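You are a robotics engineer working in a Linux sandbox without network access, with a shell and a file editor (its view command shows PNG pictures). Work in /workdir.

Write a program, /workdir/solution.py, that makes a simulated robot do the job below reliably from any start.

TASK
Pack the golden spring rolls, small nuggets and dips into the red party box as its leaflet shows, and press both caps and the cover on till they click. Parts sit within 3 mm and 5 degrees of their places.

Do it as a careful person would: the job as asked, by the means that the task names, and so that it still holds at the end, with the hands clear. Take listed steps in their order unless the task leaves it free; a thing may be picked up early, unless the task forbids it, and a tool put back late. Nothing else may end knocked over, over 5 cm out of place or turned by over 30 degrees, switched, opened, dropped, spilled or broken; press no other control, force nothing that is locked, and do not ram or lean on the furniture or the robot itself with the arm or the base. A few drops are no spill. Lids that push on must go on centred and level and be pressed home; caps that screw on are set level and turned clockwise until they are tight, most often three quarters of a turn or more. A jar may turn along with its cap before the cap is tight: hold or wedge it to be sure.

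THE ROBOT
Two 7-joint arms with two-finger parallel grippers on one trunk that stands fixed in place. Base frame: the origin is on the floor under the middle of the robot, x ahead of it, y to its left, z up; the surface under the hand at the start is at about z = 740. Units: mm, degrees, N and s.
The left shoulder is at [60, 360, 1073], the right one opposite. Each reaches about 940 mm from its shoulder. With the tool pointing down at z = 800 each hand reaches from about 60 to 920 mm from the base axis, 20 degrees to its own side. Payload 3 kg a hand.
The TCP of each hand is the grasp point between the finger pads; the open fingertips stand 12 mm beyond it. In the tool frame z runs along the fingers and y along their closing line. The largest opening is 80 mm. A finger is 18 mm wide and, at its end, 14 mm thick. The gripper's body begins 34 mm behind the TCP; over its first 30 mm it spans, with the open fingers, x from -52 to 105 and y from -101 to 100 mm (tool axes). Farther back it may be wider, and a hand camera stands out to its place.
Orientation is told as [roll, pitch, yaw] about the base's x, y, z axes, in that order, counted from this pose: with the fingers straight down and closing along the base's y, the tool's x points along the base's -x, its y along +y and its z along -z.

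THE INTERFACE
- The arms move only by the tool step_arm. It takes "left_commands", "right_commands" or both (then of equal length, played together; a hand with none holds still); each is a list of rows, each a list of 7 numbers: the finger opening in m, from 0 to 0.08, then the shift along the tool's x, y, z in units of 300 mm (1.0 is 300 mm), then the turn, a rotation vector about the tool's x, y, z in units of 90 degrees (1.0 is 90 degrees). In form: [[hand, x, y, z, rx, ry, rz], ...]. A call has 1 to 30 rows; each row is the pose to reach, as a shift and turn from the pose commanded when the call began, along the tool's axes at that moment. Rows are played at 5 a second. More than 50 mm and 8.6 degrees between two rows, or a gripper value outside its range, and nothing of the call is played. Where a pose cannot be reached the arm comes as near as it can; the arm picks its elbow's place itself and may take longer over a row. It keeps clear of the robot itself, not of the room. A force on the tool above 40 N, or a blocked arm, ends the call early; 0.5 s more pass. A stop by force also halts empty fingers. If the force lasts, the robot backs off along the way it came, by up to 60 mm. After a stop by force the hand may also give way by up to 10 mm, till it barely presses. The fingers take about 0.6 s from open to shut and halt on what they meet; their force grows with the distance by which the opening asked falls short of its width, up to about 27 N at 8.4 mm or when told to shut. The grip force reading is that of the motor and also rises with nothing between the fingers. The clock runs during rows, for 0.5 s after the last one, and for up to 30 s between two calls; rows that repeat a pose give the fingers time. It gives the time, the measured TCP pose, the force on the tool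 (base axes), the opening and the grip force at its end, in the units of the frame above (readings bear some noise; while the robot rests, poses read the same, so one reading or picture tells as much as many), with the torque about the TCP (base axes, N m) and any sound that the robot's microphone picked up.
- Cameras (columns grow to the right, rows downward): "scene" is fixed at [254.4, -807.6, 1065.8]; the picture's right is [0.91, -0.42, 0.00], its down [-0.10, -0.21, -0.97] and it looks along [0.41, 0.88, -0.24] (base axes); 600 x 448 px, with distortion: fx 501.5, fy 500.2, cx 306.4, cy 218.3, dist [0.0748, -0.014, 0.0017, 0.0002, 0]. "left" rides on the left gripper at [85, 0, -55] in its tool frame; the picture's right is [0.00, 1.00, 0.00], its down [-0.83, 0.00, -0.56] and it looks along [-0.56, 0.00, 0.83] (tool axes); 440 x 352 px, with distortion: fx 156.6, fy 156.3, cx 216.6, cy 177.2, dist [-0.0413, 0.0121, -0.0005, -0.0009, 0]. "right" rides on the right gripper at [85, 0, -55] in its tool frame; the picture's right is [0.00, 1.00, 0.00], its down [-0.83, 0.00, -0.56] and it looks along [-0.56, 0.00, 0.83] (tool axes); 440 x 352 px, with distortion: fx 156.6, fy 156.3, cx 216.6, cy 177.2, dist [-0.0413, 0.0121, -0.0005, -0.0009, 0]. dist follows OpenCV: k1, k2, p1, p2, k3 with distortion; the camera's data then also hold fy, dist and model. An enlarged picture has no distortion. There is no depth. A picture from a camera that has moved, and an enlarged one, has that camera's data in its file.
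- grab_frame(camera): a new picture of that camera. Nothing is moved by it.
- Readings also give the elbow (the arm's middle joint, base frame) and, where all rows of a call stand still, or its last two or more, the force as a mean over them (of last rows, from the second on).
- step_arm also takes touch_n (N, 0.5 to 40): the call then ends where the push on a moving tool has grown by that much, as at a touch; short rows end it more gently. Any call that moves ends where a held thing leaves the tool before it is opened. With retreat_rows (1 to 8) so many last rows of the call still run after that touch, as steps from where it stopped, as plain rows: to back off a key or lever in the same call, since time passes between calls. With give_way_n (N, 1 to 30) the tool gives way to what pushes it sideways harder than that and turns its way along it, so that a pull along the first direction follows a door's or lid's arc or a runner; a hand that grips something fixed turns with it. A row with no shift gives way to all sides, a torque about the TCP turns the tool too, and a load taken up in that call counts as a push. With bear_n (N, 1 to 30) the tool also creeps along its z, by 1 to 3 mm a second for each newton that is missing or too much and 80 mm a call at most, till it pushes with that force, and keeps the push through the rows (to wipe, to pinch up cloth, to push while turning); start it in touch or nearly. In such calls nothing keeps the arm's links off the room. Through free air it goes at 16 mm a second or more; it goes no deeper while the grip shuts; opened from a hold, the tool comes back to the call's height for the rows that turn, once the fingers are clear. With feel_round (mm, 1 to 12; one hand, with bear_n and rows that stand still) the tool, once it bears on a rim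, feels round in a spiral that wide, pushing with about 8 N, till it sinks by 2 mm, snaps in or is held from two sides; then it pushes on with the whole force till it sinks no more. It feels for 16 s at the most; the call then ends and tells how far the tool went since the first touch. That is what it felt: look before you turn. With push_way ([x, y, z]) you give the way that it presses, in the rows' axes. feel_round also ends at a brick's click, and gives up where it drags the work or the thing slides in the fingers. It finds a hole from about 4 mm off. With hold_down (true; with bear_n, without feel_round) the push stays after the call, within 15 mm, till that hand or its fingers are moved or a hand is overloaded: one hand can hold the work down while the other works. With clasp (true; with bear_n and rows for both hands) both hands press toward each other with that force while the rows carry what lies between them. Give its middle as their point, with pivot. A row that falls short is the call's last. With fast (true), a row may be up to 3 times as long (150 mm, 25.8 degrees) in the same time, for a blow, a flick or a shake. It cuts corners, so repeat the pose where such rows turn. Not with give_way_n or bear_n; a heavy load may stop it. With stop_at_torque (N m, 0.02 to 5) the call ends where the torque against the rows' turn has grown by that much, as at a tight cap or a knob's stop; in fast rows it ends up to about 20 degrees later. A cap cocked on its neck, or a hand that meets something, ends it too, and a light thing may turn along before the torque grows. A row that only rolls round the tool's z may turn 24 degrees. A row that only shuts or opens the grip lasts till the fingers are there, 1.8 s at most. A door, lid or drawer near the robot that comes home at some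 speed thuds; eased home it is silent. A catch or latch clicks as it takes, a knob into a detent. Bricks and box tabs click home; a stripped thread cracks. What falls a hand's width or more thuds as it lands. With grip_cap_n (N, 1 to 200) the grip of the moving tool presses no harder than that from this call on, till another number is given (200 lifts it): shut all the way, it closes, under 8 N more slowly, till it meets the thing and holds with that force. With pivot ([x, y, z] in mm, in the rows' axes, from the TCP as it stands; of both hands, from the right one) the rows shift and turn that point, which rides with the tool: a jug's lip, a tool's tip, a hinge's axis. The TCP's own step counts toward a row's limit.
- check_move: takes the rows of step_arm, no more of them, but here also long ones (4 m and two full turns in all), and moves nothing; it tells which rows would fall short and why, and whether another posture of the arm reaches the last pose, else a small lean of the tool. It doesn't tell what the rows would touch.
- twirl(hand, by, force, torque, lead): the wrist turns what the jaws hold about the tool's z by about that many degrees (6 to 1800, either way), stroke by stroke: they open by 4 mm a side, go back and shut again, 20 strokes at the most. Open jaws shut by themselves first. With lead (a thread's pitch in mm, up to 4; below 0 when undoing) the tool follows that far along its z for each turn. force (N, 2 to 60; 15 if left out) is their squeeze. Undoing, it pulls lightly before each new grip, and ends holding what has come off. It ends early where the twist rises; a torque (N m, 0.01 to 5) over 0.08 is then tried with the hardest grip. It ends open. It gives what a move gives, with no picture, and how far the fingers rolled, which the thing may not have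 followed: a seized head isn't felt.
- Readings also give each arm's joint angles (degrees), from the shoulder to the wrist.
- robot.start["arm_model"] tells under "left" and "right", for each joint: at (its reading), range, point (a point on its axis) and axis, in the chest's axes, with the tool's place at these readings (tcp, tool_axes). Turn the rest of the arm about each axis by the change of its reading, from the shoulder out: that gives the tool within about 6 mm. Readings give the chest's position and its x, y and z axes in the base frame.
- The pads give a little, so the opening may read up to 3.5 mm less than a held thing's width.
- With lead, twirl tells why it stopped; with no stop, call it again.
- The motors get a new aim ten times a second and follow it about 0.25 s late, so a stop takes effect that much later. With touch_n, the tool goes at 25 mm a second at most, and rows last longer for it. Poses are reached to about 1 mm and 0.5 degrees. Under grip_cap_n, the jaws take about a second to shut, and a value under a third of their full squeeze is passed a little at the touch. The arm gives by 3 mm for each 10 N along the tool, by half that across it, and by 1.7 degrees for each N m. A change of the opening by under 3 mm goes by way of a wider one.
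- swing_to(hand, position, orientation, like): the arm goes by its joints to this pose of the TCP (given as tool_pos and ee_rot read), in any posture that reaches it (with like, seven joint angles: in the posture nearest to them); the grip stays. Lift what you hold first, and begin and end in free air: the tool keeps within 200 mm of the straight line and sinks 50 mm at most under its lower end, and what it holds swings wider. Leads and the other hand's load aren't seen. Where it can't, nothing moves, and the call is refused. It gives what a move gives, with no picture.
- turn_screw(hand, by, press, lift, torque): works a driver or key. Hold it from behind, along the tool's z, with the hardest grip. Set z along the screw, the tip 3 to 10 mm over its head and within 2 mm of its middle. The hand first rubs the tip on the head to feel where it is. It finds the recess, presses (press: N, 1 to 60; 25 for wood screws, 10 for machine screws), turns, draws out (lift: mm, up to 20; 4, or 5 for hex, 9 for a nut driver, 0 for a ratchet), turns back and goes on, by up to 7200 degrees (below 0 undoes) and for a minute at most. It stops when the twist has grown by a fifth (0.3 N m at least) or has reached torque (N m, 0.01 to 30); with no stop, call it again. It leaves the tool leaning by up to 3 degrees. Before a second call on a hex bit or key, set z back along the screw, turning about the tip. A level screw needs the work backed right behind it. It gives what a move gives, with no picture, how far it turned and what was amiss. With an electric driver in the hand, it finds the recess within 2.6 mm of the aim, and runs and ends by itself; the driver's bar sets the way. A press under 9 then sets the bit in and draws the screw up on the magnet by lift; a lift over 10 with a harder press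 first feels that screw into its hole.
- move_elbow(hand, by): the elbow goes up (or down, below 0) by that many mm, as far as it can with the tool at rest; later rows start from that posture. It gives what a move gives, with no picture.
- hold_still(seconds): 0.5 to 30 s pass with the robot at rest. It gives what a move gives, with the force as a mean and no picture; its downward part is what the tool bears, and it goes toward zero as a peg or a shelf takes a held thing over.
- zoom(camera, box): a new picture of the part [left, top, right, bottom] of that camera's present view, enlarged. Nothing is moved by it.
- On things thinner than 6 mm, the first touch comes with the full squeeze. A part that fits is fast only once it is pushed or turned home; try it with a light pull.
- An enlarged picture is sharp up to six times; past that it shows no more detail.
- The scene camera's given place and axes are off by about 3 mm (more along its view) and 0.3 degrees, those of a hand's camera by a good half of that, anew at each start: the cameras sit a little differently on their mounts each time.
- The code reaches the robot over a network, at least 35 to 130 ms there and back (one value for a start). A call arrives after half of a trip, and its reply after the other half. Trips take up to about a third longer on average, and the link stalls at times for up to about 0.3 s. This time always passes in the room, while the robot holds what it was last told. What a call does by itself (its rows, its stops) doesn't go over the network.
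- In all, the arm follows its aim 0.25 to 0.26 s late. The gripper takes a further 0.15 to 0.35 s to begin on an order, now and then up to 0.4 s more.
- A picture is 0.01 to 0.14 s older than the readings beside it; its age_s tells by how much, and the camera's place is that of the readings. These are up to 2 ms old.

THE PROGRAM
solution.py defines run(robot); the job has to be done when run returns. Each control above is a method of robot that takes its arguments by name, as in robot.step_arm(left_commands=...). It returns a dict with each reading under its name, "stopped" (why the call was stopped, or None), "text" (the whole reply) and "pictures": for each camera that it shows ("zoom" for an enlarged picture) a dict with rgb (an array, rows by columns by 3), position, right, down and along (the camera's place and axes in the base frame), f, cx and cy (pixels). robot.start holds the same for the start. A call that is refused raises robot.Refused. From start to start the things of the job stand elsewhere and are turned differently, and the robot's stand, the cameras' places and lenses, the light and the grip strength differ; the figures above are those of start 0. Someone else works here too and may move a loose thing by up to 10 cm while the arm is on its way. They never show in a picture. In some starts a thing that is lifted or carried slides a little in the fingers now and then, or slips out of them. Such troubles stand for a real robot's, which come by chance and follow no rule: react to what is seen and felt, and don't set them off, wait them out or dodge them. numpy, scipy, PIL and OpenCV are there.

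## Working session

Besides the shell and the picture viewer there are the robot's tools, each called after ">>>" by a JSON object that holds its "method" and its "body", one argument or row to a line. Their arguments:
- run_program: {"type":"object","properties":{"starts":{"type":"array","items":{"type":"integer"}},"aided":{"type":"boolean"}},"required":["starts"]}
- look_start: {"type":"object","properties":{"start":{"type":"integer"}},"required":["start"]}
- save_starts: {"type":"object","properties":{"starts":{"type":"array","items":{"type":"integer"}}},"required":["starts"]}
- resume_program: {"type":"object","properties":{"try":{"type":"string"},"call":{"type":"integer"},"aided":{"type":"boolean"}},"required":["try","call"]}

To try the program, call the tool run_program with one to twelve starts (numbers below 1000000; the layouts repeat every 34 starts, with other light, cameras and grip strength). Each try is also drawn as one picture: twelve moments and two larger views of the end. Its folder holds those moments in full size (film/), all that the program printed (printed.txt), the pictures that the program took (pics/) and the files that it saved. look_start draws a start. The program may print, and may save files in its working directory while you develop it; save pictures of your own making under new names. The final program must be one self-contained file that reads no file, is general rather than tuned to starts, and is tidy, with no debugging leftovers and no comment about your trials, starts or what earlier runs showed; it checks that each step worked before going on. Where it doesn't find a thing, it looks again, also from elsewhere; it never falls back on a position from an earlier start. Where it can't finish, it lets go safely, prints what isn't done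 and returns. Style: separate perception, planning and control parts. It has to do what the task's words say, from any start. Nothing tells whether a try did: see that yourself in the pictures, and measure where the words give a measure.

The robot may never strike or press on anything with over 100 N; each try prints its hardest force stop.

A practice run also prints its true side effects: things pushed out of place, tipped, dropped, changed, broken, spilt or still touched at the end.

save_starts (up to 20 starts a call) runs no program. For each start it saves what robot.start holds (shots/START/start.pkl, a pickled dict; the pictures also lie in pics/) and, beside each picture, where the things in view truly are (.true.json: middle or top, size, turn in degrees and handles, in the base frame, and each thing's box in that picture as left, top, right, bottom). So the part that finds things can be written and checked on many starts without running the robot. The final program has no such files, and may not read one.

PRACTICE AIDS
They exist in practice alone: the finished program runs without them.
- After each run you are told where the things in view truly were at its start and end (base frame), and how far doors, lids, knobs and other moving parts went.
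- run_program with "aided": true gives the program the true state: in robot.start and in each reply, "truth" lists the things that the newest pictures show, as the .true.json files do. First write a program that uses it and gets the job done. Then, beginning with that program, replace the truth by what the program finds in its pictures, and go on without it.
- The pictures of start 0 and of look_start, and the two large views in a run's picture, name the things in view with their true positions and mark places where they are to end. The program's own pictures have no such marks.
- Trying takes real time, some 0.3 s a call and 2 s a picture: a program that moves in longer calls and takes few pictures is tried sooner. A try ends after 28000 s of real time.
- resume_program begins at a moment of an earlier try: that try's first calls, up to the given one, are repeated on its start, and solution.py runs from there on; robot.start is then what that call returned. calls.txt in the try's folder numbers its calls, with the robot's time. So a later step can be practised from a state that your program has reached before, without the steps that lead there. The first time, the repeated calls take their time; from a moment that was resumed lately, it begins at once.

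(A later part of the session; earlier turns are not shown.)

```bash
cd /workdir && cat src/g_scout.py
```

```text
# =====================================================================================
# Control: looking for things
# =====================================================================================

Piece = namedtuple("Piece", "part pose shape view")


class Scout:
    """Moves the hands' cameras to find and measure things, and keeps track of the box."""

    def __init__(self, robot):
        self.hands = {side: Hand(robot, side) for side in SHOULDER}
        self.hand = self.hands["right"]
        self.overview, self.surveys = [], 0
        self.leads = {}  # for each kind of part, the poses at which one may lie
        self.box = None
        self.packed = []

    def use(self, side):
        """Gives the table to one hand and parks the other."""
        self.hands["left" if side == "right" else "right"].park()
        self.hand = self.hands[side]
        if self.hand.askew:
            log('  ASKEW', side)  # DEV
            self.hand.park()
        return self.hand

    def face(self, point, distance, heading=0.0):
        """Brings a camera over a point; tells whether one could be brought there."""
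        plan = plan_look(point, distance, self.hand.side, heading)
        return plan is not None and self.use(plan[0]).travel(plan[1], opening=80)

    def survey(self):
        """Takes pictures of the whole worktop, each time from other places."""
        DEV['tag'] = 'survey'; log('SURVEY')  # DEV
        dx, dy = ((0, 0), (35, -60), (-35, 60))[self.surveys % 3]
        self.overview, self.leads = [], {}
        self.surveys += 1
        for x, y in STATIONS:
            point = np.array([x + dx, y + dy, TABLE + 10])
            self.hand = self.hands["right" if y < 0 else "left"]
            if self.face(point, 290):
                self.overview.append(self.hand.look_over(point, 200))

    def find_box(self):
        for _ in range(3):
            self.survey()
            for sighting in search(self.overview, BOX, TABLE, *WORKTOP, 2):
                self.face(sighting.pose[:3, 3], 300)
                DEV['tag'] = 'box'  # DEV
                view = self.hand.look()
                fit, _ = measure([view], BOX, sighting.pose, (10, 10, 8, 0, 0, 10), (12, 12, 0, 0, 0, 4), tolerance=2.0)
                log('box', sighting.score, p4(fit.pose), fit.support, ring_end(view, fit.pose))  # DEV
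                if fit.support > 0.75:
                    self.box = at_height(fit.pose, TABLE) @ pose(yaw=180 * (ring_end(view, fit.pose) < 0))
                    return
        raise Unfinished("the box was not found")

    def calibrate(self, side):
        """Finds how a hand's camera is mounted, from pictures of the box."""
        for _ in range(3):
            hand, views = self.use(side), []
            DEV['tag'] = 'cal'  # DEV
            for tool in plan_calibration(side, self.box):
                if hand.travel(tool, opening=80):
                    views.append(hand.look())
            if len(views) > 2:
                mount, fit = calibrate(views, self.box)
                log('mount', side, len(views), untwist(inv(MOUNT) @ mount), p4(fit.pose), fit.support)  # DEV
                if fit.support > 0.7:
                    hand.mount, self.box = mount, at_height(fit.pose, TABLE)
                    return
            self.find_box()
        raise Unfinished("the %s camera could not be calibrated" % side)

    def see_box(self):
        """Tells whether the box's pose is sure: a clear view measures it anew, a partial one can only confirm it."""
        view = self.hand.look()
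        near, _ = measure([view], BOX, self.box, (3, 3, 0, 0, 0, 1.5), None)
        wide, _ = measure([view], BOX, self.box, (20, 20, 0, 0, 0, 8), (14, 14, 0, 0, 0, 5))
        fit = wide if wide.support > near.support + 0.05 else near
        log('  box', view.name, p4(inv(self.box) @ fit.pose), '%.2f %.2f' % (near.support, wide.support), fit.spread[[0, 1, 5]] * 10, versus(BOX, fit.pose))  # DEV
        if fit.support > 0.7 and fit.spread[:2].max() < 0.15:
            self.box = fit.pose
            return True
        return fit.support > 0.55 and apart(fit.pose, self.box) < 2.5

    def follow_box(self):
        """Finds the box again from high above, with whatever the hand holds."""
        for heading in (0, 40, -40):
            self.hand.travel(sight(self.box[:3, 3], heading, 330, 8, 10))
            view = self.hand.look()
            for sighting in search([view], BOX, TABLE, self.box[:2, 3], np.array([130, 130])) + [Sighting(0, self.box)]:
                turn = 180 * (abs(wrap(yaw_of(sighting.pose) - yaw_of(self.box))) > 90)
                fit, _ = measure([view], BOX, sighting.pose @ pose(yaw=turn), span=(8, 8, 0, 0, 0, 3))
                log('  follow box', view.name, p4(inv(self.box) @ fit.pose), '%.2f' % fit.support, fit.spread[[0, 1, 5]] * 10, versus(BOX, fit.pose))  # DEV
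                if fit.support > BOX.proof and fit.spread[:2].max() < 0.2:
                    self.box = fit.pose
                    return
        raise Unfinished("the box was lost from sight")

    def in_box(self, where):
        return (abs(apply(inv(self.box), where[:3, 3])[:2]) < (150, 85)).all()

    def is_packed(self, where):
        return any(apart(seat_of(place, self.box), where) < 12 for place in self.packed)

    def look_closely(self, part, guess):
        """The part that lies near a guessed pose, or None."""
        middle, span = guess[:3, 3] + (0, 0, part.face), 25.0
        if not self.face(middle, 150 + part.size[0] / 3):
            return None
        DEV['tag'] = 'close ' + part.name  # DEV
        view = self.hand.look_over(middle, part.size[0] / 2 + span)
        for sighting in search([view], part, guess[2, 3], guess[:2, 3], np.array([span, span]), 2):
            fit, shape = measure([view], part, sighting.pose, (10, 10, 3, 0, 0, 10))
            log('  close', part.name, view.name, '%.2f' % sighting.score, p4(fit.pose), '%.2f' % fit.support, part.shapes.index(shape), versus(part, fit.pose))  # DEV
            if fit.support > part.proof and not self.is_packed(fit.pose):
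                return Piece(part, fit.pose, shape, view)
        return None

    def look_around(self, part, where):
        """Looks for a part that has moved, near a pose, and puts what may be it first among the leads."""
        if self.face(np.r_[where[:2, 3], TABLE], 260):
            DEV['tag'] = 'around ' + part.name  # DEV
            found = search([self.hand.look()], part, TABLE + part.rest, where[:2, 3], np.array([130, 130]), 6)
            found = sorted((sighting.pose for sighting in found), key=partial(apart, where))
            log('  around', part.name, [p4(f)[:2].tolist() for f in found])  # DEV
            self.leads[part] = found + self.leads.get(part, [])

    def find(self, part):
        """A part of this kind that is not packed yet."""
        for attempt in range(4):
            if attempt:
                self.survey()
                self.follow_box()
            if part not in self.leads:
                found = search(self.overview, part, TABLE + part.rest, *WORKTOP, 8)
                self.leads[part] = sorted((sighting.pose for sighting in found), key=self.in_box)
                log('sightings', part.name, [(round(float(s.score), 2), *p4(s.pose)[[0, 1]].tolist()) for s in found])  # DEV
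            while self.leads[part]:
                guess = self.leads[part].pop(0)
                piece = None if self.is_packed(guess) else self.look_closely(part, guess)
                if piece:
                    return piece
        raise Unfinished("no %s was found" % part.name)

    def confirm(self, piece):
        """Measures a part once more from where the hand is; gives its pose, or None if it is no longer there."""
        part, shapes, level = piece.part, [piece.shape], (3, 3, 0, 0, 0, 3)
        DEV['tag'] = 'over ' + part.name  # DEV
        views = [self.hand.look_over(piece.pose[:3, 3] + (0, 0, part.face), part.size[0] / 2 + 15), piece.view]
        fit, _ = measure(views, part, piece.pose, (3, 3, 3, 0, 0, 3), None, shapes)
        log('  over z', '%.1f' % fit.pose[2, 3], '%.2f' % fit.spread[2])  # DEV
        fit, _ = measure(views, part, at_height(fit.pose, footing(part, fit.pose[2, 3])), level, None, shapes)
        alone, _ = measure(views[:1], part, fit.pose, level, None, shapes)
        log('  over', views[0].name, p4(fit.pose), '%.2f' % fit.support, versus(part, fit.pose), 'alone %.2f' % alone.support, p4(inv(fit.pose) @ alone.pose))  # DEV
        return fit.pose if alone.support > 0.75 * part.proof and apart(alone.pose, fit.pose) < 2.5 else None

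    def see_cup(self, seat):
        """A cap's seat, moved to where the cup is seen to stand, or None if no cup shows there."""
        view = self.hand.look_over(seat[:3, 3], 45)
        fit, _ = measure([view], MUSTARD, at_height(seat, TABLE + 4), span=(8, 8, 0, 0, 0, 0))
        log('  cup', view.name, p4(inv(seat) @ fit.pose), '%.2f' % fit.support)  # DEV
        return at_height(fit.pose, seat[2, 3]) if fit.support > 0.6 else None

    def inspect(self, place):
        """How the part at a place is set off from it, or None if none is seen there."""
        part = place.part
        DEV['tag'] = 'check ' + part.name  # DEV
        for heading in (0, 45, -45):
            if not self.face(apply(seat_of(place, self.box), (0, 0, part.face)), 200, heading):
                continue
            if not self.see_box() and part is not COVER:
                self.follow_box()
                continue
            seat = seat_of(place, self.box)
            view = self.hand.look_over(apply(seat, (0, 0, part.face)), part.size[0] / 2 + 20)
            sightings = search([view], part, seat[2, 3], seat[:2, 3], np.array([16, 16]))
            guesses = [seat] + [sighting.pose for sighting in sightings]
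            fit = max((measure([view], part, guess, span=(6, 6, 0, 0, 0, 4))[0] for guess in guesses),
                      key=lambda fit: fit.support)
            offset = inv(seat) @ fit.pose
            log('  CHECK', view.name, p4(offset), '%.2f' % fit.support, len(sightings), versus(part, seat, True))  # DEV
            if fit.support > 0.75 * part.proof:
                return pose(*offset[:2, 3], 0, wrap(yaw_of(offset), part.period) if part.period else 0)
        return None
```

```bash
cd /workdir && cat src/h_pack.py src/dev.py
```

```text
# =====================================================================================
# Control: packing
# =====================================================================================

Hold = namedtuple("Hold", "hand part source offset")  # offset: the part's pose in the tool's frame


class Packer:
    """Takes the parts to their places, one by one, and checks each of them there."""

    def __init__(self, robot):
        self.scout = Scout(robot)
        self.hold = None
        self.vacant = []  # where on the tray food has been taken from
        self.failed = []  # tool poses of grasps that took nothing
        self.flaws = {}  # for a packed place, what is still amiss there

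    def holding(self):
        """Whether a part is still between the fingers; one that has slipped out is given up."""
        if self.hold is not None and self.hold.hand.gap < 0.6 * GRIPS[self.hold.part].width:
            log('  LOST', self.hold.hand.gap, p4(self.hold.hand.pose))  # DEV
            self.hold = None
        return self.hold is not None

    def clicks(self):
        return sum(hand.clicks for hand in self.scout.hands.values())

    def pick(self, piece, plan):
        """Takes a part up; tells whether it is in the hand."""
        part, grip = piece.part, GRIPS[piece.part]
        hand = self.scout.use(plan.side)
        over = plan.source @ plan.grasp @ pose(z=-60 - part.size[0] / 6)
        source = self.scout.confirm(piece) if hand.travel(over, opening=80) else None
        if source is None:
            return False
        if not part.period:
            source = pose(*source[:3, 3], yaw_of(plan.source))
        tool = source @ plan.grasp
        short = hand.descend(tool, 22, opening=grip.opening)
        if short < 3:
            hand.fingers(0, grip_cap_n=grip.force)
            log('  gap', hand.gap, hand.force)  # DEV
            if abs(hand.gap - grip.width) < 3.5:
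                self.hold = Hold(hand, part, source, inv(shifted(tool, dz=short)) @ source)
                hand.rise()
                return self.holding()
            hand.fingers(grip.opening)
        log('  PICK FAILED', untwist(inv(tool) @ hand.pose), hand.force)  # DEV
        self.failed.append(tool)
        hand.rise()
        return False

    def lower(self, seat, entry, drop=0.0):
        """Brings the held part down on a seat, or to `drop` over it; gives how far short it ended."""
        tool = shifted(seat, dz=drop) @ inv(self.hold.offset)
        return self.hold.hand.descend(tool, entry - drop - seat[2, 3], 0 if drop else 4)

    def let_go(self):
        hand, part, self.hold = self.hold.hand, self.hold.part, None
        hand.fingers(GRIPS[part].let_go)
        log('  let go', hand.gap, hand.force)  # DEV
        hand.rise()

    def set_down(self, where):
        """Stands the held part down outside the box."""
        self.hold.hand.travel(at_height(where @ inv(self.hold.offset), CLEAR))
        if self.holding():
            self.lower(where, where[2, 3] + 25)
            self.let_go()

    def drag(self, stroke):
        """Sets the fingertips on a part and slides it along under them."""
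        hand = self.scout.use(stroke.side)
        if hand.travel(shifted(stroke.start, dz=15), opening=stroke.opening):
            if -4 < hand.descend(stroke.start, 15, 6, touch=2) < 8:
                bear = dict(bear_n=4, push_way=(-hand.aim[2, :3]).tolist())
                hand.move(rest=5, **bear)
                step = max(apart(stroke.start, stroke.goal) / 20, 1)
                hand.move(at_height(stroke.goal, hand.aim[2, 3]), step=step, rest=3, **bear)
                log('  drag end', untwist(inv(stroke.goal) @ hand.pose), hand.force)  # DEV
        hand.rise()

    def bring_near(self, piece):
        """Moves a part that lies too far off for an upright grasp nearer; gives the pose where it should be then."""
        part = piece.part
        if self.vacant and part is not COVER:
            spot = self.vacant[0] if part in FOOD else pose(*np.median(self.vacant, 0)[:3, 3])
            plan = plan_fetch(part, piece.pose, spot, self.failed)
            if plan:
                log('  fetch', plan.side, p4(plan.source), p4(plan.goal), untwist(plan.grasp @ DOWN))  # DEV
                if self.pick(piece, plan):
                    self.set_down(plan.goal)
                return self.scout.hand.pose
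        stroke = plan_draw(part, piece.pose)
        log('  draw', stroke.side, p4(stroke.start), p4(stroke.goal), slack(stroke.side, stroke.start))  # DEV
        self.drag(stroke)
        return stroke.goal

    def take(self, place):
        """Finds a part for a place and takes it up; tells whether it is in the hand."""
        piece = self.scout.find(place.part)
        plan = plan_transfer(place.part, piece.pose, seat_of(place, self.scout.box), failed=self.failed)
        log('plan', plan and (plan.side, p4(plan.source @ plan.grasp), p4(plan.goal @ plan.grasp)))  # DEV
        if plan and self.pick(piece, plan):
            return True
        self.scout.look_around(place.part, piece.pose if plan else self.bring_near(piece))
        return False

    def approach(self, place):
        """Brings the held part over its place; gives its seat as seen from there, or None."""
        scout, part = self.scout, place.part
        DEV['tag'] = 'hover ' + part.name  # DEV
        for from_afar in (part is COVER, True):  # from close by, the cover hides the box
            if from_afar:
                scout.follow_box()
            seat = seat_of(place, scout.box)
            arrived = self.holding() and self.hold.hand.travel(at_height(seat @ inv(self.hold.offset), CLEAR))
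            if not self.holding():
                return None
            if arrived and part is CAP:
                seat = scout.see_cup(seat)
                if seat is not None:
                    return seat
            elif arrived and (from_afar or scout.see_box()):
                log('  held', versus(part, self.hold.hand.pose @ self.hold.offset))  # DEV
                return seat_of(place._replace(y=place.y + place.aside), scout.box)
        return None

    def insert(self, seat):
        """Lowers the held part into its seat, feeling about where it catches; tells whether it got home."""
        hand, part = self.hold.hand, self.hold.part
        for tap in TAPS:
            clicks = hand.clicks
            short = self.lower(seat @ pose(*tap), RIM + 9, GRIPS[part].drop)
            if not self.holding():
                return False
            if part in LIDS and short < 12:
                hand.press(clicks, 15)
                short = (hand.pose @ self.hold.offset)[2, 3] - seat[2, 3]
            if hand.clicks > clicks or short < (2 if part in LIDS else 7):
                return True
            log('  CAUGHT', tap, short)  # DEV
        return False

    def put(self, place):
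        """Sets the held part in its place, or else back where it was; tells whether it came down at its place."""
        hand, source = self.hold.hand, self.hold.source
        seat = self.approach(place)
        if seat is not None and self.insert(seat):
            self.let_go()
            if place.part in FOOD:
                self.vacant.append(source)
            return True
        log('  PUT FAILED', self.holding(), p4(hand.pose))  # DEV
        if self.holding():
            self.set_down(source)
        elif apart(hand.pose, seat_of(place, self.scout.box)) < 20:
            return True
        self.scout.look_around(place.part, hand.pose)
        return False

    def align(self, place, strokes=0):
        """Checks the part at a place and slides it true, with at least so many strokes; tells whether it is there."""
        offset = self.scout.inspect(place)
        for stroke in range(3 if GRIPS[place.part].stance is not None else 0):
            if offset is None or (misfit(offset) < 0.5 and stroke >= strokes):
                break
            seat = seat_of(place, self.scout.box)
            log('  NUDGE', p4(offset))  # DEV
            self.drag(plan_nudge(place.part, seat @ offset, seat))
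            offset = self.scout.inspect(place)
        if offset is None or (place.part is DIVIDER and misfit(offset) > 1):
            self.scout.look_around(place.part, seat_of(place, self.scout.box))
            return False
        self.flaws.pop(place, None)
        if misfit(offset) > 0.9:
            self.flaws[place] = "lies %.1f mm and %.0f degrees off" % (np.hypot(*offset[:2, 3]), abs(yaw_of(offset)))
        return True

    def press_home(self, place):
        """Presses with the fingertips on a lid that lies in its place but has not clicked."""
        seat = seat_of(place, self.scout.box)
        stroke = plan_nudge(place.part, seat, seat)
        hand, clicks = self.scout.use(stroke.side), self.clicks()
        log('  PRESS HOME')  # DEV
        if hand.travel(shifted(stroke.start, dz=20), opening=0):
            own = hand.clicks
            if hand.descend(stroke.start, 20, 4) < 12:
                hand.press(own, 30)
        hand.rise()
        if self.clicks() == clicks:
            raise Unfinished("the %s did not click" % place.part.name)

    def pack(self, place):
        log('==', place.part.name, place[1:])  # DEV
        for _ in range(10):
            clicks = self.clicks()
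            if not (self.take(place) and self.put(place)):
                continue
            if self.align(place, place.aside != 0) or (place.part in LIDS and self.clicks() > clicks):
                if place.part in LIDS and self.clicks() == clicks:
                    self.press_home(place)
                self.scout.packed.append(place)
                return
        raise Unfinished("a %s could not be set in its place" % place.part.name)

    def review(self):
        """Checks once more what later parts may have pushed aside."""
        log('== review')  # DEV
        for place in [place for place in self.scout.packed if place.part in (*FOOD, CAP)]:
            if not self.align(place) and place.part is not CAP:
                self.scout.packed.remove(place)
                self.pack(place)

    def work(self):
        self.scout.find_box()
        for side in ("right", "left"):
            self.scout.calibrate(side)
        for place in LEAFLET:
            if dev_skip(place): continue  # DEV
            if place.part is COVER:
                self.review()
            self.pack(place)

    def stand_back(self):
        """Sets down what is still held and takes both hands away."""
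        if self.holding():
            self.set_down(self.hold.source)
        for hand in self.scout.hands.values():
            hand.park()

    def report(self):
        for place in LEAFLET:
            flaw = self.flaws.get(place) if place in self.scout.packed else "is not packed"
            if flaw:
                print("Not done: the %s at (%.0f, %.0f) in the box %s." % (place.part.name, place.x, place.y, flaw))


def run(robot):
    robot = Spy(robot)  # DEV
    packer = Packer(robot)
    for stage in (packer.work, packer.stand_back):
        try:
            stage()
        except (Unfinished, robot.Refused) as trouble:
            print("Stopped:", trouble)
    packer.report()


# ---- development harness
import pickle as _pk, time as _time
np.set_printoptions(precision=1, suppress=True, linewidth=200)
DEV = dict(n=0, tag='', truth=[], t=0, call=0)
_logf = open('log.txt', 'w')
_jf = open('joints.txt', 'w')
def log(*a):
    print('[%d %.0f]' % (DEV['call'], DEV['t']), *a, file=_logf); _logf.flush()
class Spy:
    def __init__(s, r): s._r = r; s.start = r.start; s.Refused = r.Refused; DEV['truth'] = r.start.get('truth', [])
    def __getattr__(s, n):
        f = getattr(s._r, n)
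        def g(**k):
            r = f(**k); DEV['call'] += 1
            DEV['t'] = r.get('t', DEV['t'])
            if r.get('pictures'): DEV['truth'] = r.get('truth', []); DEV['pic'] = list(r['pictures'].values())[0]
            for sd in ('left', 'right'):
                if sd + '_commands' in k or k.get('hand') == sd:
                    print(DEV['call'], sd, *r[sd + '_joint angles'], *r[sd + '_elbow'], *r[sd + '_tool_pos'], *r[sd + '_ee_rot'], n, file=_jf); _jf.flush()
            if n != 'check_move':
                odd = [l for l in r['text'].split('\n') if not l.startswith(('left_', 'right_', 'chest', 't: ', 'left joints', 'right joints', 'stops so far', 'taken', 'truth')) and ' times; it has' not in l]
                odd = [o.replace('the force on the tool changed by as much as was asked; the commanded pose', 'TOUCH')[:40 if 'as much as was asked' in o else 220] for o in odd]
                if odd: log('   !', odd)
            return r
        return g
_look = Hand.look
def _look2(self, *a, **k):
    v = _look(self, *a, **k); DEV['n'] += 1; v.name = 'v%03d' % DEV['n']
    pic = {k: x for k, x in DEV['pic'].items() if k != 'rgb'}
    _pk.dump(dict(pic=pic, tool=v.tool, mount=self.mount, gap=v.gap, side=self.side, tag=DEV['tag'], truth=DEV['truth'], call=DEV['call'], balance=self.balance, extra=DEV.pop('extra', None)), open(v.name + '.pkl', 'wb'))
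    cv2.imwrite(v.name + '.png', DEV['pic']['rgb'][:, :, ::-1])
    return v
Hand.look = _look2
def tpose(t): return pose(*t['centre'], t['yaw'])
def truths(name): return [t for t in DEV['truth'] if name in t['name']]
def p4(T): return np.r_[T[:3, 3], yaw_of(T)].round(1)
_NAME = {'roll': 'spring', 'mustard dip': 'mustard', 'chili dip': 'chili', 'box': 'party box'}
def versus(part, T, full=False):
    c = [t for t in truths(_NAME.get(part.name, part.name)) if 'stand' not in t['name']]
    if not c: return 'T?'
    t = min(c, key=lambda t: np.linalg.norm(np.array(t['centre']) - T[:3, 3]))
    e = p4(inv(T) @ shifted(tpose(t), dz=-t['size'][2] / 2) @ pose(yaw=90 * (part in (DIVIDER, RACK)))); e[3] = wrap(e[3], 180) * (part.period > 0)
    return 'T%s t%d' % (e, t['tilt'])
def dev_skip(place): return False
```

```bash
cd /workdir && cat src/a_head.py src/b_view.py
```

```text
"""Packs the party box as its leaflet shows: dividers, rack, rolls, nuggets, dips, caps, cover.

Lengths are in mm, angles in degrees, forces in N. Poses are 4 x 4 matrices in the base frame.
"""
from collections import namedtuple
from functools import partial

import cv2
import numpy as np
from scipy.ndimage import map_coordinates
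from scipy.spatial.transform import Rotation

# =====================================================================================
# Geometry
# =====================================================================================

TABLE = 740.0
TIP = 12.0  # the fingertips stand this far beyond the TCP


def pose(x=0.0, y=0.0, z=0.0, yaw=0.0):
    c, s = np.cos(np.radians(yaw)), np.sin(np.radians(yaw))
    return np.array([[c, -s, 0, x], [s, c, 0, y], [0, 0, 1, z], [0, 0, 0, 1.0]])


def twist(step):
    """Pose from a shift and a rotation vector."""
    out = np.eye(4)
    out[:3, :3] = cv2.Rodrigues(np.radians(np.asarray(step[3:6], float)))[0]
    out[:3, 3] = step[:3]
    return out


def untwist(T):
    return np.r_[T[:3, 3], Rotation.from_matrix(T[:3, :3]).as_rotvec(degrees=True)]


inv = np.linalg.inv
DOWN = np.diag([-1.0, 1.0, -1.0, 1.0])  # the tool's axes when the fingers point down


def tool_at(x, y, z, yaw=0.0, pitch=0.0, roll=0.0):
    """Tool pose with the fingers down; at yaw 0 the camera is on the robot's side."""
    return pose(x, y, z, yaw) @ twist([0, 0, 0, 0, pitch, 0]) @ twist([0, 0, 0, roll, 0, 0]) @ DOWN


def apply(T, points):
    return np.asarray(points, float) @ T[:3, :3].T + T[:3, 3]


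def wrap(angle, period=360.0):
    return (angle + period / 2) % period - period / 2


def yaw_of(T):
    """Heading of a part, taken from its y axis; it holds for a tool pointing down, too."""
    return float(np.degrees(np.arctan2(-T[0, 1], T[1, 1])))


def shifted(T, dx=0.0, dy=0.0, dz=0.0):
    return pose(dx, dy, dz) @ T


def at_height(T, z):
    return shifted(T, dz=z - T[2, 3])


def raised(T, z):
    return at_height(T, max(T[2, 3], z))


def apart(a, b):
    """Level distance between two poses."""
    return float(np.hypot(*(a[:2, 3] - b[:2, 3])))


def unit(v):
    return v / (np.linalg.norm(v, axis=-1, keepdims=True) + 1e-12)


# =====================================================================================
# Perception: pictures, search and edge fitting
# =====================================================================================

MOUNT = np.array([[0, -0.8272, -0.5619, 85], [1, 0, 0, 0], [0, -0.5619, 0.8272, -55], [0, 0, 0, 1.0]])
BLACK_LEVEL = 14.0  # with this added, ratios of sRGB values do not depend on the exposure


def ramp(value, zero, one):
    return np.clip((value - zero) / (one - zero), 0, 1)


# Channels of the balanced colours r, g, b, in which the table's wood reads 1 : 0.77 : 0.55.
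BRIGHTNESS = {
    "red": lambda r, g, b: r,
    "green": lambda r, g, b: g,
    "blue": lambda r, g, b: b,
    "warm": lambda r, g, b: 1.5 * (r - 1.2 * b),
    "leafy": lambda r, g, b: 2 * (g - r),
    "ruddy": lambda r, g, b: r - 2 * g + b,
}
# Channels of u = log(r / g), v = log(g / b) and the log brightness, all counted from the wood's.
HUES = {
    "gilt": lambda u, v, light: 2 * (v - 2 * u) + light,
    "pale": lambda u, v, light: -2 * (u + v),
    "is black": lambda u, v, light: ramp(v, -0.06, -0.16) * ramp(light, 0.0, -0.3),
    "is red": lambda u, v, light: ramp(u - 0.5 * v, 0.1, 0.3),
    "is gold": lambda u, v, light: ramp(v - 2 * u + 0.3 * np.maximum(light, 0), 0.08, 0.22) * ramp(u, -0.25, -0.15),
    "is steel": lambda u, v, light: ramp(u + v, -0.06, -0.25),
    "is food": lambda u, v, light: ramp(u + v, 0.1, 0.24) * ramp(u - v, 0.15, 0.0) * ramp(v - 4 * u, 0.5, 0.3),
    "is mustard": lambda u, v, light: ramp(v, 0.3, 0.55) * ramp(u, 0.25, 0.12),
    "is chili": lambda u, v, light: ramp(u, 0.25, 0.5),
    "is green": lambda u, v, light: ramp(u, -0.33, -0.48),
}


def white_balance(rgb):
    """Gains that take a camera's colour cast out, from a picture in which wood prevails."""
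    r, g, b = cv2.split(np.asarray(rgb, np.float32)[:len(rgb) * 2 // 3] + BLACK_LEVEL)
    wood = (r > 1.1 * g) & (g > 1.2 * b)
    return np.array([1.3 * np.median((g / r)[wood]), 1, np.median((g / b)[wood]) / 1.4], np.float32)


class View:
    """A picture of a hand camera with the tool pose at which it was taken."""

    def __init__(self, picture, tool, mount, gap, balance):
        self.rgb = (np.asarray(picture["rgb"], np.float32) + BLACK_LEVEL) * balance
        self.f = np.array([picture["f"], picture.get("fy", picture["f"])])
        self.centre = np.array([picture["cx"], picture["cy"]]) - 0.5
        self.dist = picture.get("dist")
        self.tool, self.gap = tool, gap
        self.set_mount(mount)
        self.channels = {}

    def set_mount(self, mount):
        self.camera = self.tool @ mount
        self.eye = self.camera[:3, 3]

    def project(self, points, camera=None):
        camera = self.camera if camera is None else camera
        local = (np.asarray(points, float) - camera[:3, 3]) @ camera[:3, :3]
        depth = np.maximum(local[..., 2], 1e-3)
        x, y = np.clip(local[..., 0] / depth, -3, 3), np.clip(local[..., 1] / depth, -3, 3)
        if self.dist is not None:
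            k1, k2, p1, p2, k3 = self.dist
            r2 = x * x + y * y
            gain = 1 + r2 * (k1 + r2 * (k2 + r2 * k3))
            x, y = (x * gain + 2 * p1 * x * y + p2 * (r2 + 2 * x * x),
                    y * gain + p1 * (r2 + 2 * y * y) + 2 * p2 * x * y)
        return np.stack([x, y], -1) * self.f + self.centre

    def scale(self, points):
        """Pixels per mm at these points."""
        return self.f[0] / np.maximum((points - self.eye) @ self.camera[:3, 2], 20)

    def channel(self, name):
        if name not in self.channels:
            r, g, b = cv2.split(cv2.GaussianBlur(self.rgb, (0, 0), 0.6))
            if name in BRIGHTNESS:
                self.channels[name] = BRIGHTNESS[name](r, g, b)
            else:
                u, v = np.log(r / g / 1.3), np.log(g / b / 1.4)
                wood = (abs(u) < 0.06) & (abs(v) < 0.1)
                level = np.median(g[wood]) if wood.mean() > 0.05 else 170.0
                self.channels[name] = (100 * HUES[name](u, v, np.log(g / level))).astype(np.float32)
        return self.channels[name]

    def sample(self, name, uv):
        return map_coordinates(self.channel(name), [uv[..., 1], uv[..., 0]], order=1, mode="nearest")

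    def sees(self, points):
        """Which points lie in the picture and are not hidden by the hand's own body or fingers."""
        uv = self.project(points)
        height, width = self.rgb.shape[:2]
        inside = (uv > 2).all(-1) & (uv[..., 0] < width - 3) & (uv[..., 1] < height - 3)
        to_tool = inv(self.tool)
        eye = apply(to_tool, self.eye)
        ray = apply(to_tool, points) - eye
        inside &= ray[..., 2] > -0.27 * ray[..., 0]
        for face in (12.0, 0.0, -12.0):
            share = (face - eye[0]) / np.minimum(ray[..., 0], -1e-6)
            side = abs(eye[1] + share * ray[..., 1]) - self.gap / 2
            z = eye[2] + share * ray[..., 2]
            thick = np.interp(z, [-22, -5, 0], [28, 18, 16.5])
            hollow = np.interp(z, [-22, -7, -6], [8, 5, -1.5])
            inside &= ~((share < 1) & (z < TIP + 1.5) & (side > hollow) & (side < thick))
        return inside


Sighting = namedtuple("Sighting", "score pose")


def colour_map(views, colour, ground):
    """How much of a colour lies at each ground point, each taken from the nearest view that shows it."""
    value, nearest = np.zeros(ground.shape[:2], np.float32), np.full(ground.shape[:2], np.inf)
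    for view in views:
        distance = np.where(view.sees(ground), np.linalg.norm(ground - view.eye, axis=-1), np.inf)
        better = distance < nearest
        value[better], nearest[better] = view.sample(colour, view.project(ground[better])) / 100, distance[better]
    return value


def search(views, part, height, middle, span, count=1):
    """Likely poses of a part standing at a height within a window, by its colour and shape; the best first."""
    grain, radius = part.grain, part.size[0] / 2 + 14
    steps = [np.arange(m - s - radius, m + s + radius, grain) for m, s in zip(middle, span)]
    ground = np.stack([*np.meshgrid(*steps), np.full((len(steps[1]), len(steps[0])), height + part.face)], -1)
    colour = colour_map(views, part.colour, ground)
    side = np.arange(-int(radius / grain), int(radius / grain) + 1) * grain
    x, y = np.meshgrid(side, side)
    best, turn = np.zeros(colour.shape), np.zeros(colour.shape)
    for yaw in np.arange(-90, 90, np.degrees(1.5 * grain / radius)) if part.period else [0.0]:
        c, s = np.cos(np.radians(yaw)), np.sin(np.radians(yaw))
        on, off = (test(abs(c * x + s * y), abs(c * y - s * x)) for test in (part.on, part.off))
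        score = cv2.filter2D(colour, -1, (on / on.sum() - off / off.sum()).astype(np.float32))
        turn[score > best] = yaw
        best = np.maximum(best, score)
    best[(abs(ground[..., :2] - middle) > span).any(-1)] = 0
    found = []
    while len(found) < count and best.max() > part.likeness:
        k = np.unravel_index(best.argmax(), best.shape)
        found.append(Sighting(best[k], pose(*ground[k][:2], height, turn[k])))
        local = abs(apply(inv(found[-1].pose), ground))
        best[(local[..., 0] < part.size[0] * 0.7) & (local[..., 1] < max(part.size[1] * 0.8, 14))] = 0
    return found


# Points on a part's edge, the edge's direction there, and the side on which a channel is higher.
Edge = namedtuple("Edge", "points along high channel")
Fit = namedtuple("Fit", "pose support spread")


def edge_in(view, edge, T):
    """The points of an edge that show: in the part, in pixels, and with their normals in the picture."""
    world = apply(T, edge.points)
    keep = view.sees(world)
    world = world[keep]
    uv = view.project(world)
    along = unit(view.project(world + 0.3 * edge.along[keep] @ T[:3, :3].T) - uv)
    normal = np.stack([along[:, 1], -along[:, 0]], 1)
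    across = ((view.project(world + 0.3 * edge.high[keep] @ T[:3, :3].T) - uv) * normal).sum(1)
    return edge.points[keep], uv, normal * np.where(across < 0, -1, 1)[:, None]


def find_edge(view, edge, T, reach):
    """Searches across a projected edge; gives the points that show, their pixels, normals and strength."""
    points, uv, normal = edge_in(view, edge, T)
    scale = view.scale(apply(T, points))
    span = np.maximum(reach * scale, 1.5)
    steps = np.arange(-span.max(initial=2) - 2, span.max(initial=2) + 2.01, 0.5)
    profile = view.sample(edge.channel, uv[:, None] + steps[None, :, None] * normal[:, None])
    slope, steps = profile[:, 2:] - profile[:, :-2], steps[1:-1]
    nearness = np.where(abs(steps) <= span[:, None], 1 - 0.4 * (steps / span[:, None]) ** 2, 0)
    best = (slope * nearness).argmax(1)
    strength = slope[np.arange(len(best)), best]
    weight = np.clip(slope - 0.6 * strength[:, None], 0, None) * (abs(steps - steps[best][:, None]) < 2.1)
    offset = (weight * steps).sum(1) / (weight.sum(1) + 1e-9)
    return points, uv + offset[:, None] * normal, normal / scale[:, None], strength


def find_edges(view, edges, T, reach):
    """Clear edge points of a part in one view, and the number of points that were looked for."""
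    found = [find_edge(view, edge, T, reach) for edge in edges]
    clear = [f[3] > max(3.0, 0.25 * np.percentile(f[3], 75)) if len(f[3]) else np.zeros(0, bool) for f in found]
    points, pixels, normals = (np.concatenate([f[k][c] for f, c in zip(found, clear)]) for k in range(3))
    return points, pixels, normals, sum(len(c) for c in clear)


def scan(view, edges, start, span, step=1.5):
    """Tries a grid of poses about a start, within a span for each freedom; gives the one that suits the edges best."""
    lever = max(np.linalg.norm(edge.points[:, :2], axis=1).max(initial=1) for edge in edges)
    steps = [step] * 3 + [np.degrees(step / lever)] * 3
    axes = [np.linspace(-s, s, 2 * int(np.ceil(s / d)) + 1) for s, d in zip(span, steps)]
    shifts, turns = (np.stack(np.meshgrid(*a), -1).reshape(-1, 3) for a in (axes[:3], axes[3:]))
    score = np.zeros((len(turns), len(shifts)))
    blur = max(0.4 * step * view.scale(start[:3, 3]), 0.5)
    slopes = {name: np.stack(np.gradient(cv2.GaussianBlur(view.channel(name), (0, 0), blur))[::-1], -1) * blur
              for name in {edge.channel for edge in edges}}
    limit = np.array(view.rgb.shape[1::-1]) - 1
    for edge in edges:
        points, _, normal = edge_in(view, edge, start)
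        for k, turn in enumerate(turns):
            moved = apply(twist([0, 0, 0, *turn]), points) + shifts[:, None]
            uv = np.clip(np.rint(view.project(apply(start, moved))), 0, limit).astype(int)
            slope = slopes[edge.channel][uv[..., 1], uv[..., 0]]
            score[k] += ((slope * normal).sum(-1) / (np.linalg.norm(slope, axis=-1) + 10)).sum(1)
    k, j = np.unravel_index(score.argmax(), score.shape)
    return np.r_[shifts[j], turns[k]]


def solve(residuals, x, sigma, scale):
    """Robust Gauss-Newton with a prior of the given widths about zero; gives x and its uncertainty."""
    x, free = x.copy(), np.flatnonzero(sigma)
    prior = (0.6 / sigma[free]) ** 2
    for _ in range(5):
        r = residuals(x)
        J = np.stack([(residuals(x + 0.02 * np.eye(len(x))[k]) - r) / 0.02 for k in free], 1)
        weighted = J / (1 + (r / scale) ** 2)[:, None]
        H = weighted.T @ J + np.diag(prior)
        x[free] -= np.linalg.solve(H, weighted.T @ r + prior * x[free])
    spread = np.zeros(len(x))
    spread[free] = 0.6 * np.sqrt(np.diag(inv(H)))
    return x, spread


def fit_edges(views, edges_of, start, sigma, span=None, tolerance=0.8):
    """Moves a model, within the freedoms that sigma leaves, onto the edges in the pictures."""
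    x, sigma = np.zeros(6), np.array(sigma, float)
    if span is not None:
        x = scan(views[0], edges_of(apply(inv(start), views[0].eye)), start, span)
    for reach in (2.5, 2.0, 1.5):
        T = start @ twist(x)
        found = [find_edges(view, edges_of(apply(inv(T), view.eye)), T, reach * tolerance / 0.8) for view in views]

        def residuals(x):
            T = start @ twist(x)
            return np.concatenate([((view.project(apply(T, points)) - pixels) * normals).sum(1)
                                   for view, (points, pixels, normals, _) in zip(views, found)])

        x, spread = solve(residuals, x, sigma, 0.4 * reach * tolerance)
    support = (abs(residuals(x)) < tolerance).sum() / max(sum(f[3] for f in found), 20)
    return Fit(start @ twist(x), support, spread)


def calibrate(views, box):
    """Finds how a camera sits on its hand, from views of the box taken at different headings."""
    x = np.zeros(12)
    sigma = np.array([20, 20, 0.1, 0, 0, 10, 2, 2, 4, 0.25, 0.25, 0.25])
    for reach in (9, 5, 2.5, 1.5):
        for view in views:
            view.set_mount(MOUNT @ twist(x[6:]))
        found = [find_edges(view, box_edges(None), box @ twist(x), reach) for view in views]

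        def residuals(x):
            T, mount = box @ twist(x), MOUNT @ twist(x[6:])
            return np.concatenate([((view.project(apply(T, points), view.tool @ mount) - pixels) * normals).sum(1)
                                   for view, (points, pixels, normals, _) in zip(views, found)])

        x, spread = solve(residuals, x, sigma, max(0.25 * reach, 0.4))
    support = (abs(residuals(x)) < 0.8).sum() / max(sum(f[3] for f in found), 20)
    return MOUNT @ twist(x[6:]), Fit(box @ twist(x), support, spread[:6])
```

```bash
cd /workdir && cat src/c_parts.py lib.py
```

```text
# =====================================================================================
# Perception: the parts
# =====================================================================================
# A part's frame lies in the middle of its underside; the fingers close along its y axis.


def line_edge(start, end, high, channel, pitch=3.0):
    start, end = np.array(start, float), np.array(end, float)
    count = max(2, round(np.linalg.norm(end - start) / pitch))
    each = np.ones((count, 1))
    return Edge(np.linspace(start, end, count), each * unit(end - start), each * high, channel)


def arc_edge(radius, z, channel, towards=(1, 0), half=180.0):
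    """An arc about the z axis, `half` degrees to both sides of a direction, with the channel higher inside."""
    angle = np.arctan2(towards[1], towards[0]) + np.radians(np.arange(-half + 2.5, half, 5))
    out = np.stack([np.cos(angle), np.sin(angle), 0 * angle], 1)
    return Edge(radius * out + (0, 0, z), np.cross((0, 0, 1), out), -out, channel)


def silhouette(outline, profile, eye):
    """Where a body ends as seen from the eye, from its widest outline and its (inset, height) profile."""
    inset, height = np.array(profile, float).T
    options = outline.points[:, None] + inset[:, None] * outline.high[:, None] + height[:, None] * (0, 0, 1)
    rays = options - eye
    widest = ((rays * outline.high[:, None]).sum(-1) / np.minimum(rays[..., 2], -1)).argmax(1)
    return outline._replace(points=options[np.arange(len(options)), widest])


def rounded(depth, height, power=2.0):
    """Profile of a side that is rounded over its whole height."""
    level = np.sin(np.radians(np.linspace(-90, 90, 19)))
    return np.stack([depth * (1 - (1 - abs(level) ** power) ** (1 / power)), height * (1 + level) / 2], 1)


def sides(half_x, half_y, z, channel, corner, pitch=3.0, inward=True):
    """The two long and the two short sides of a rectangle, without its corners."""
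    x, y, sign = half_x - corner, half_y - corner, -1 if inward else 1
    return ([line_edge((-x, s * half_y, z), (x, s * half_y, z), (0, sign * s, 0), channel, pitch) for s in (-1, 1)]
            + [line_edge((s * half_x, -y, z), (s * half_x, y, z), (sign * s, 0, 0), channel, pitch) for s in (-1, 1)])


def box_edges(eye):
    """The rim's inner edge, from the black inside to the red rim."""
    return sides(150, 85, 52, "red", 10, inward=False)


def divider_edges(eye, channel):
    """The top's long edges, against the background or the divider's own face, and its ends."""
    faces = [line_edge((-79, s * 1.8, 44), (79, s * 1.8, 44), (0, -s, 0), "green" if s * eye[1] > 4 else channel)
             for s in (-1, 1)]
    corners = [(0, 3), (0, 41), (0.4, 42.5), (1.5, 43.6), (3, 44)]
    ends = [line_edge((s * 84.5, -0.9, 0), (s * 84.5, 0.9, 0), (-s, 0, 0), channel, 0.3) for s in (-1, 1)]
    return faces + [silhouette(end, corners, eye) for end in ends]


def rack_edges(eye, channel):
    """The rods, and the tops of the toothed plates that they join."""
    edges = []
    for s in (-1, 1):
        for x in (-70.3, 0, 70.3):
            for first, last in ((-52, -31), (-21, 21), (31, 52)):
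                rod = line_edge((x + 1.25 * s, first, 1), (x + 1.25 * s, last, 1), (-s, 0, 0), channel, 2.0)
                edges.append(silhouette(rod, rounded(1.25, 2.5), eye))
        for y, inward in ((28.2, -s), (23.8, s)):
            top = line_edge((-77, s * y, 0), (77, s * y, 0), (0, inward, 0), channel, 2.0)
            top.points[:, 2] = np.interp(abs(wrap(top.points[:, 0], 38)), [2, 10], [18, 8])
            edges.append(top)
    return edges


def on_wood_or_black(edges_of, channel):
    """A part's edge models for the table, where a hue sets it off, and for the box, where brightness does."""
    return partial(edges_of, channel=channel), partial(edges_of, channel="green")


# The six cuts of nugget and the four folds of roll: tenths of a mm from the middle to the outline, every
# 15 degrees. The rolls' outlines are shortened 3.5 times.
NUGGET_CUTS = (
    "239 249 248 229 231 201 175 189 215 222 234 237 246 231 197 191 205 197 191 171 195 216 215 245",
    "243 243 251 236 223 200 170 188 172 210 254 244 252 246 247 247 208 184 191 195 191 188 218 262",
    "263 245 251 254 242 200 181 157 182 216 222 215 248 241 224 197 190 202 199 207 228 241 226 209",
    "260 246 247 243 205 179 176 190 216 225 255 241 240 220 210 203 195 186 185 176 212 227 230 238",
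    "237 245 252 243 253 191 187 202 229 257 248 229 226 256 197 180 165 187 205 208 201 205 256 252",
    "266 263 242 196 162 176 181 216 215 215 214 254 236 243 242 238 221 204 179 175 179 216 212 218",
)
ROLL_FOLDS = (
    "147 152 165 192 179 158 144 157 171 190 163 151 146 148 160 194 170 153 143 145 171 193 162 149",
    "137 142 157 183 165 140 138 139 177 181 158 144 137 139 154 186 159 144 133 148 161 185 154 140",
    "141 147 164 190 178 156 150 152 168 187 164 147 141 145 162 191 181 152 151 147 168 190 162 145",
    "135 140 156 186 159 153 144 144 170 184 155 139 135 141 157 182 163 143 136 147 167 184 158 141",
)


def food_edges(radii, turn, stretch, height):
    """Edge model of a fried piece with this outline, as it lies or turned by half a turn."""
    angle = np.arange(0, 360, 15)
    corners = np.array(radii.split(), float) / 10 * np.exp(1j * np.radians(angle + turn))
    dense = np.interp(np.arange(0, 360, 3), angle, corners, period=360)
    points = np.stack([stretch * dense.real, dense.imag, 0 * dense.real], 1)
    along = unit(np.roll(points, -3, 0) - np.roll(points, 3, 0))
    outline = Edge(points, along, np.cross((0, 0, 1), along) * (stretch ** -0.5, 1, 1), "warm")
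    return lambda eye: [silhouette(outline, rounded(12, height, 2.4), eye)]


def food_shapes(outlines, stretch, height):
    return tuple(food_edges(radii, turn, stretch, height) for radii in outlines for turn in (0, 180))


def cup_edges(eye):
    """Both edges of the white rim."""
    inner = arc_edge(23.5, 32, "blue")
    return [arc_edge(25.25, 32, "blue"), inner._replace(high=-inner.high)]


def cap_edges(eye):
    """The top's edge: against the background, and against the cap's own skirt where that shows."""
    skirt = np.degrees(np.arccos(min(28.2 / max(np.hypot(*eye[:2]), 1), 1)))
    return [arc_edge(28.2, 10, "leafy", -eye, 180 - skirt), arc_edge(28.2, 10, "green", eye, 0.8 * skirt)]


def cover_edges(eye):
    """Both edges of the top of the red frame."""
    return sides(157, 92, 10.2, "ruddy", 14) + sides(148, 83, 10.2, "ruddy", 10, inward=False)


def frame(half_x, half_y, outer, inner):
    """Stamp test for the band that lies between two distances from a rectangle's outline."""
    return lambda x, y: (np.maximum(x - half_x, y - half_y) <= outer) & (np.maximum(x - half_x, y - half_y) > inner)


def oval(half_x, half_y, outer, inner):
    def inside(x, y, margin):
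        return np.hypot(x / (half_x + margin), y / (half_y + margin)) <= 1
    return lambda x, y: inside(x, y, outer) & ~(inside(x, y, inner) & (inner > 0))


def rack_wires(x, y, half):
    return ((abs(y - 26) <= half) & (x < 78)) | ((np.minimum(x, abs(x - 70)) <= half) & (y < 54))


# size: length, width, height. shapes: the edge models that a part of this kind may have. proof: the share of a
# model's edges that must be found. rest: how far over the table such a part is laid out.
# For the search: the colour, the height at which it shows, stamps of where it must and must not show,
# the map's grain, the turn after which the part looks alike (0 if round) and the least score of a find.
Part = namedtuple("Part", "name size shapes proof rest colour face on off grain period likeness")

BOX = Part("box", (340, 176, 52), (box_edges,), 0.6, 0,
           "is black", 52, frame(150, 85, 0, -9), frame(150, 85, 9, 0), 3.0, 180, 0.35)
DIVIDER = Part("divider", (169, 3.5, 44), on_wood_or_black(divider_edges, "gilt"), 0.6, 6,
               "is gold", 44, frame(84, 1.7, 0, -9), frame(84, 1.7, 8, 2.5), 1.5, 180, 0.35)
RACK = Part("rack", (156, 109, 18), on_wood_or_black(rack_edges, "pale"), 0.6, 0,
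            "is steel", 9, lambda x, y: rack_wires(x, y, 2), lambda x, y: rack_wires(x, y, 12) & ~rack_wires(x, y, 6),
            1.5, 180, 0.25)
ROLL = Part("roll", (100, 29, 23), food_shapes(ROLL_FOLDS, 3.5, 23), 0.7, 4,
            "is food", 13, frame(49, 13, 0, -20), frame(49, 13, 9, 3), 2.0, 180, 0.5)
NUGGET = Part("nugget", (50, 39, 21), food_shapes(NUGGET_CUTS, 1, 21), 0.62, 4,
              "is food", 12, oval(24, 19, 0, 0), oval(24, 19, 9, 3), 1.5, 180, 0.55)
MUSTARD = Part("mustard dip", (50, 50, 32), (cup_edges,), 0.7, 0,
               "is mustard", 27, oval(21, 21, 0, 0), oval(21, 21, 11, 3), 1.5, 0, 0.4)
CHILI = MUSTARD._replace(name="chili dip", colour="is chili")
CAP = Part("cap", (56, 56, 10), (cap_edges,), 0.7, 0,
           "is green", 8, oval(27, 27, 0, 0), oval(27, 27, 10, 4), 1.5, 0, 0.55)
COVER = Part("cover", (350, 184, 34), (cover_edges,), 0.6, 0,
             "is red", 11, frame(157, 92, 0, -9),
             lambda x, y: frame(157, 92, 12, 4)(x, y) | frame(157, 92, -13, -21)(x, y), 3.0, 180, 0.35)


def measure(views, part, guess, sigma=(10, 10, 0, 0, 0, 10), span=(4, 4, 0, 0, 0, 3), shapes=None, tolerance=0.8):
    """Fits a part near a guessed pose; gives the fit and the shape that suits best."""
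    if span is not None:
        span = np.array(span) * (1, 1, 1, 1, 1, (part.period > 0) * max(250 / part.size[0], 1))
    sigma = np.array(sigma) * (1, 1, 1, 1, 1, part.period > 0)
    fits = [(fit_edges(views, shape, guess, sigma, span, tolerance), shape) for shape in shapes or part.shapes]
    return max(fits, key=lambda pair: pair[0].support)


def footing(part, height):
    """The level at which a part stands, from its measured height: as laid out, on the table, or on the tray."""
    level = TABLE + min((part.rest, 0, 4), key=lambda level: abs(height - TABLE - level) - (level == part.rest))
    return level if height < level + 5 else height


def ring_end(view, box):
    """Positive if the cup rings lie toward the box's x, negative if they lie the other way."""
    def contrast(x):
        total = 0.0
        for y in (-42.5, 42.5):
            ring = [view.sample("green", view.project(apply(box @ pose(x, y), arc_edge(radius, 10, "").points)))
                    for radius in (15, 21, 23, 25, 27, 29)]
            total += np.median(ring[0] / np.min(ring[1:], 0))
        return total
    return contrast(118) - contrast(-118)
import pickle, glob, sys, os, json
for f in sorted(glob.glob('/workdir/src/[a-e]_*.py')): exec(compile(open(f).read(), f, 'exec'))
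np.set_printoptions(precision=2, suppress=True, linewidth=200)
def lv(name, mount=None):
    d = pickle.load(open(name + '.pkl', 'rb')); pic = dict(d['pic']); pic['rgb'] = cv2.imread(name + '.png')[:, :, ::-1]
    v = View(pic, d['tool'], d['mount'] if mount is None else mount, d['gap'], d['balance'] if 'balance' in d else bal(os.path.dirname(name), d['side'])); v.d = d; v.name = name; v.raw = pic['rgb'].copy(); return v
_B = {}
def bal(run, side):
    if (run, side) not in _B:
        for f in sorted(glob.glob(run + '/v*.pkl')):
            if pickle.load(open(f, 'rb'))['side'] == side: _B[run, side] = white_balance(cv2.imread(f[:-4] + '.png')[:, :, ::-1]); break
    return _B[run, side]
def wr(f, im): cv2.imwrite(f, np.ascontiguousarray(np.clip(im, 0, 255).astype(np.uint8)[:, :, ::-1]))
def ortho(v, T, ur, vr, s):
    us = np.arange(ur[0], ur[1], 1 / s); vs = np.arange(vr[1], vr[0], -1 / s)
    U, V = np.meshgrid(us, vs); P = apply(T, np.stack([U, V, 0 * U], -1))
    uv = v.project(P).astype(np.float32)
    return cv2.remap(v.raw, uv[..., 0], uv[..., 1], cv2.INTER_CUBIC)
def gridded(im, ur, vr, s, step=10):
    import tools; return tools.grid(np.clip(im, 0, 255).astype(np.uint8), ur, vr, s, step)
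def tpose(t): return pose(*t['centre'], t['yaw'])
def p4(T): return np.r_[T[:3, 3], yaw_of(T)].round(1)
def tile(ims, cols):
    h = max(i.shape[0] for i in ims); w = max(i.shape[1] for i in ims); rows = (len(ims) + cols - 1) // cols
    M = np.zeros((rows * h, cols * w, 3), np.uint8)
    for k, i in enumerate(ims): M[(k // cols) * h:(k // cols) * h + i.shape[0], (k % cols) * w:(k % cols) * w + i.shape[1]] = np.clip(i, 0, 255)
    return M
def views(run, tag=None, side=None, mounts=None):
    out = []
    for f in sorted(glob.glob('/workdir/runs/%s/v*.pkl' % run)):
        d = pickle.load(open(f, 'rb'))
        if (tag is None or d['tag'] == tag or (tag.endswith('*') and d['tag'].startswith(tag[:-1]))) and side in (None, d['side']): out.append(lv(f[:-4], mounts[d['side']] if mounts else None))
    return out
R10 = ['010_start%d' % s for s in (35, 36, 38, 41, 45, 48, 49, 51)]
def near_truth(v, name, p=None):
    c = [t for t in v.d['truth'] if name in t['name']]
    if p is None:
        ray = v.camera[:3, :3] @ np.r_[(np.array(v.rgb.shape[1::-1]) / 2 - v.centre) / v.f, 1]; p = v.eye + ray * (755 - v.eye[2]) / ray[2]
    return min(c, key=lambda t: np.hypot(*(np.array(t['centre']) - p)[:2])) if c else None
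MM = pickle.load(open('/workdir/mounts.pkl', 'rb'))
def overlay(v, shape, T, s=2, col=(0, 255, 255)):
    im = cv2.resize(v.raw, None, fx=s, fy=s, interpolation=cv2.INTER_CUBIC)
    for e in shape(apply(inv(T), v.eye)):
        for u in edge_in(v, e, T)[1]: cv2.circle(im, tuple(np.rint((u + .5) * s - .5).astype(int).tolist()), 1, col, -1)
    return im
```

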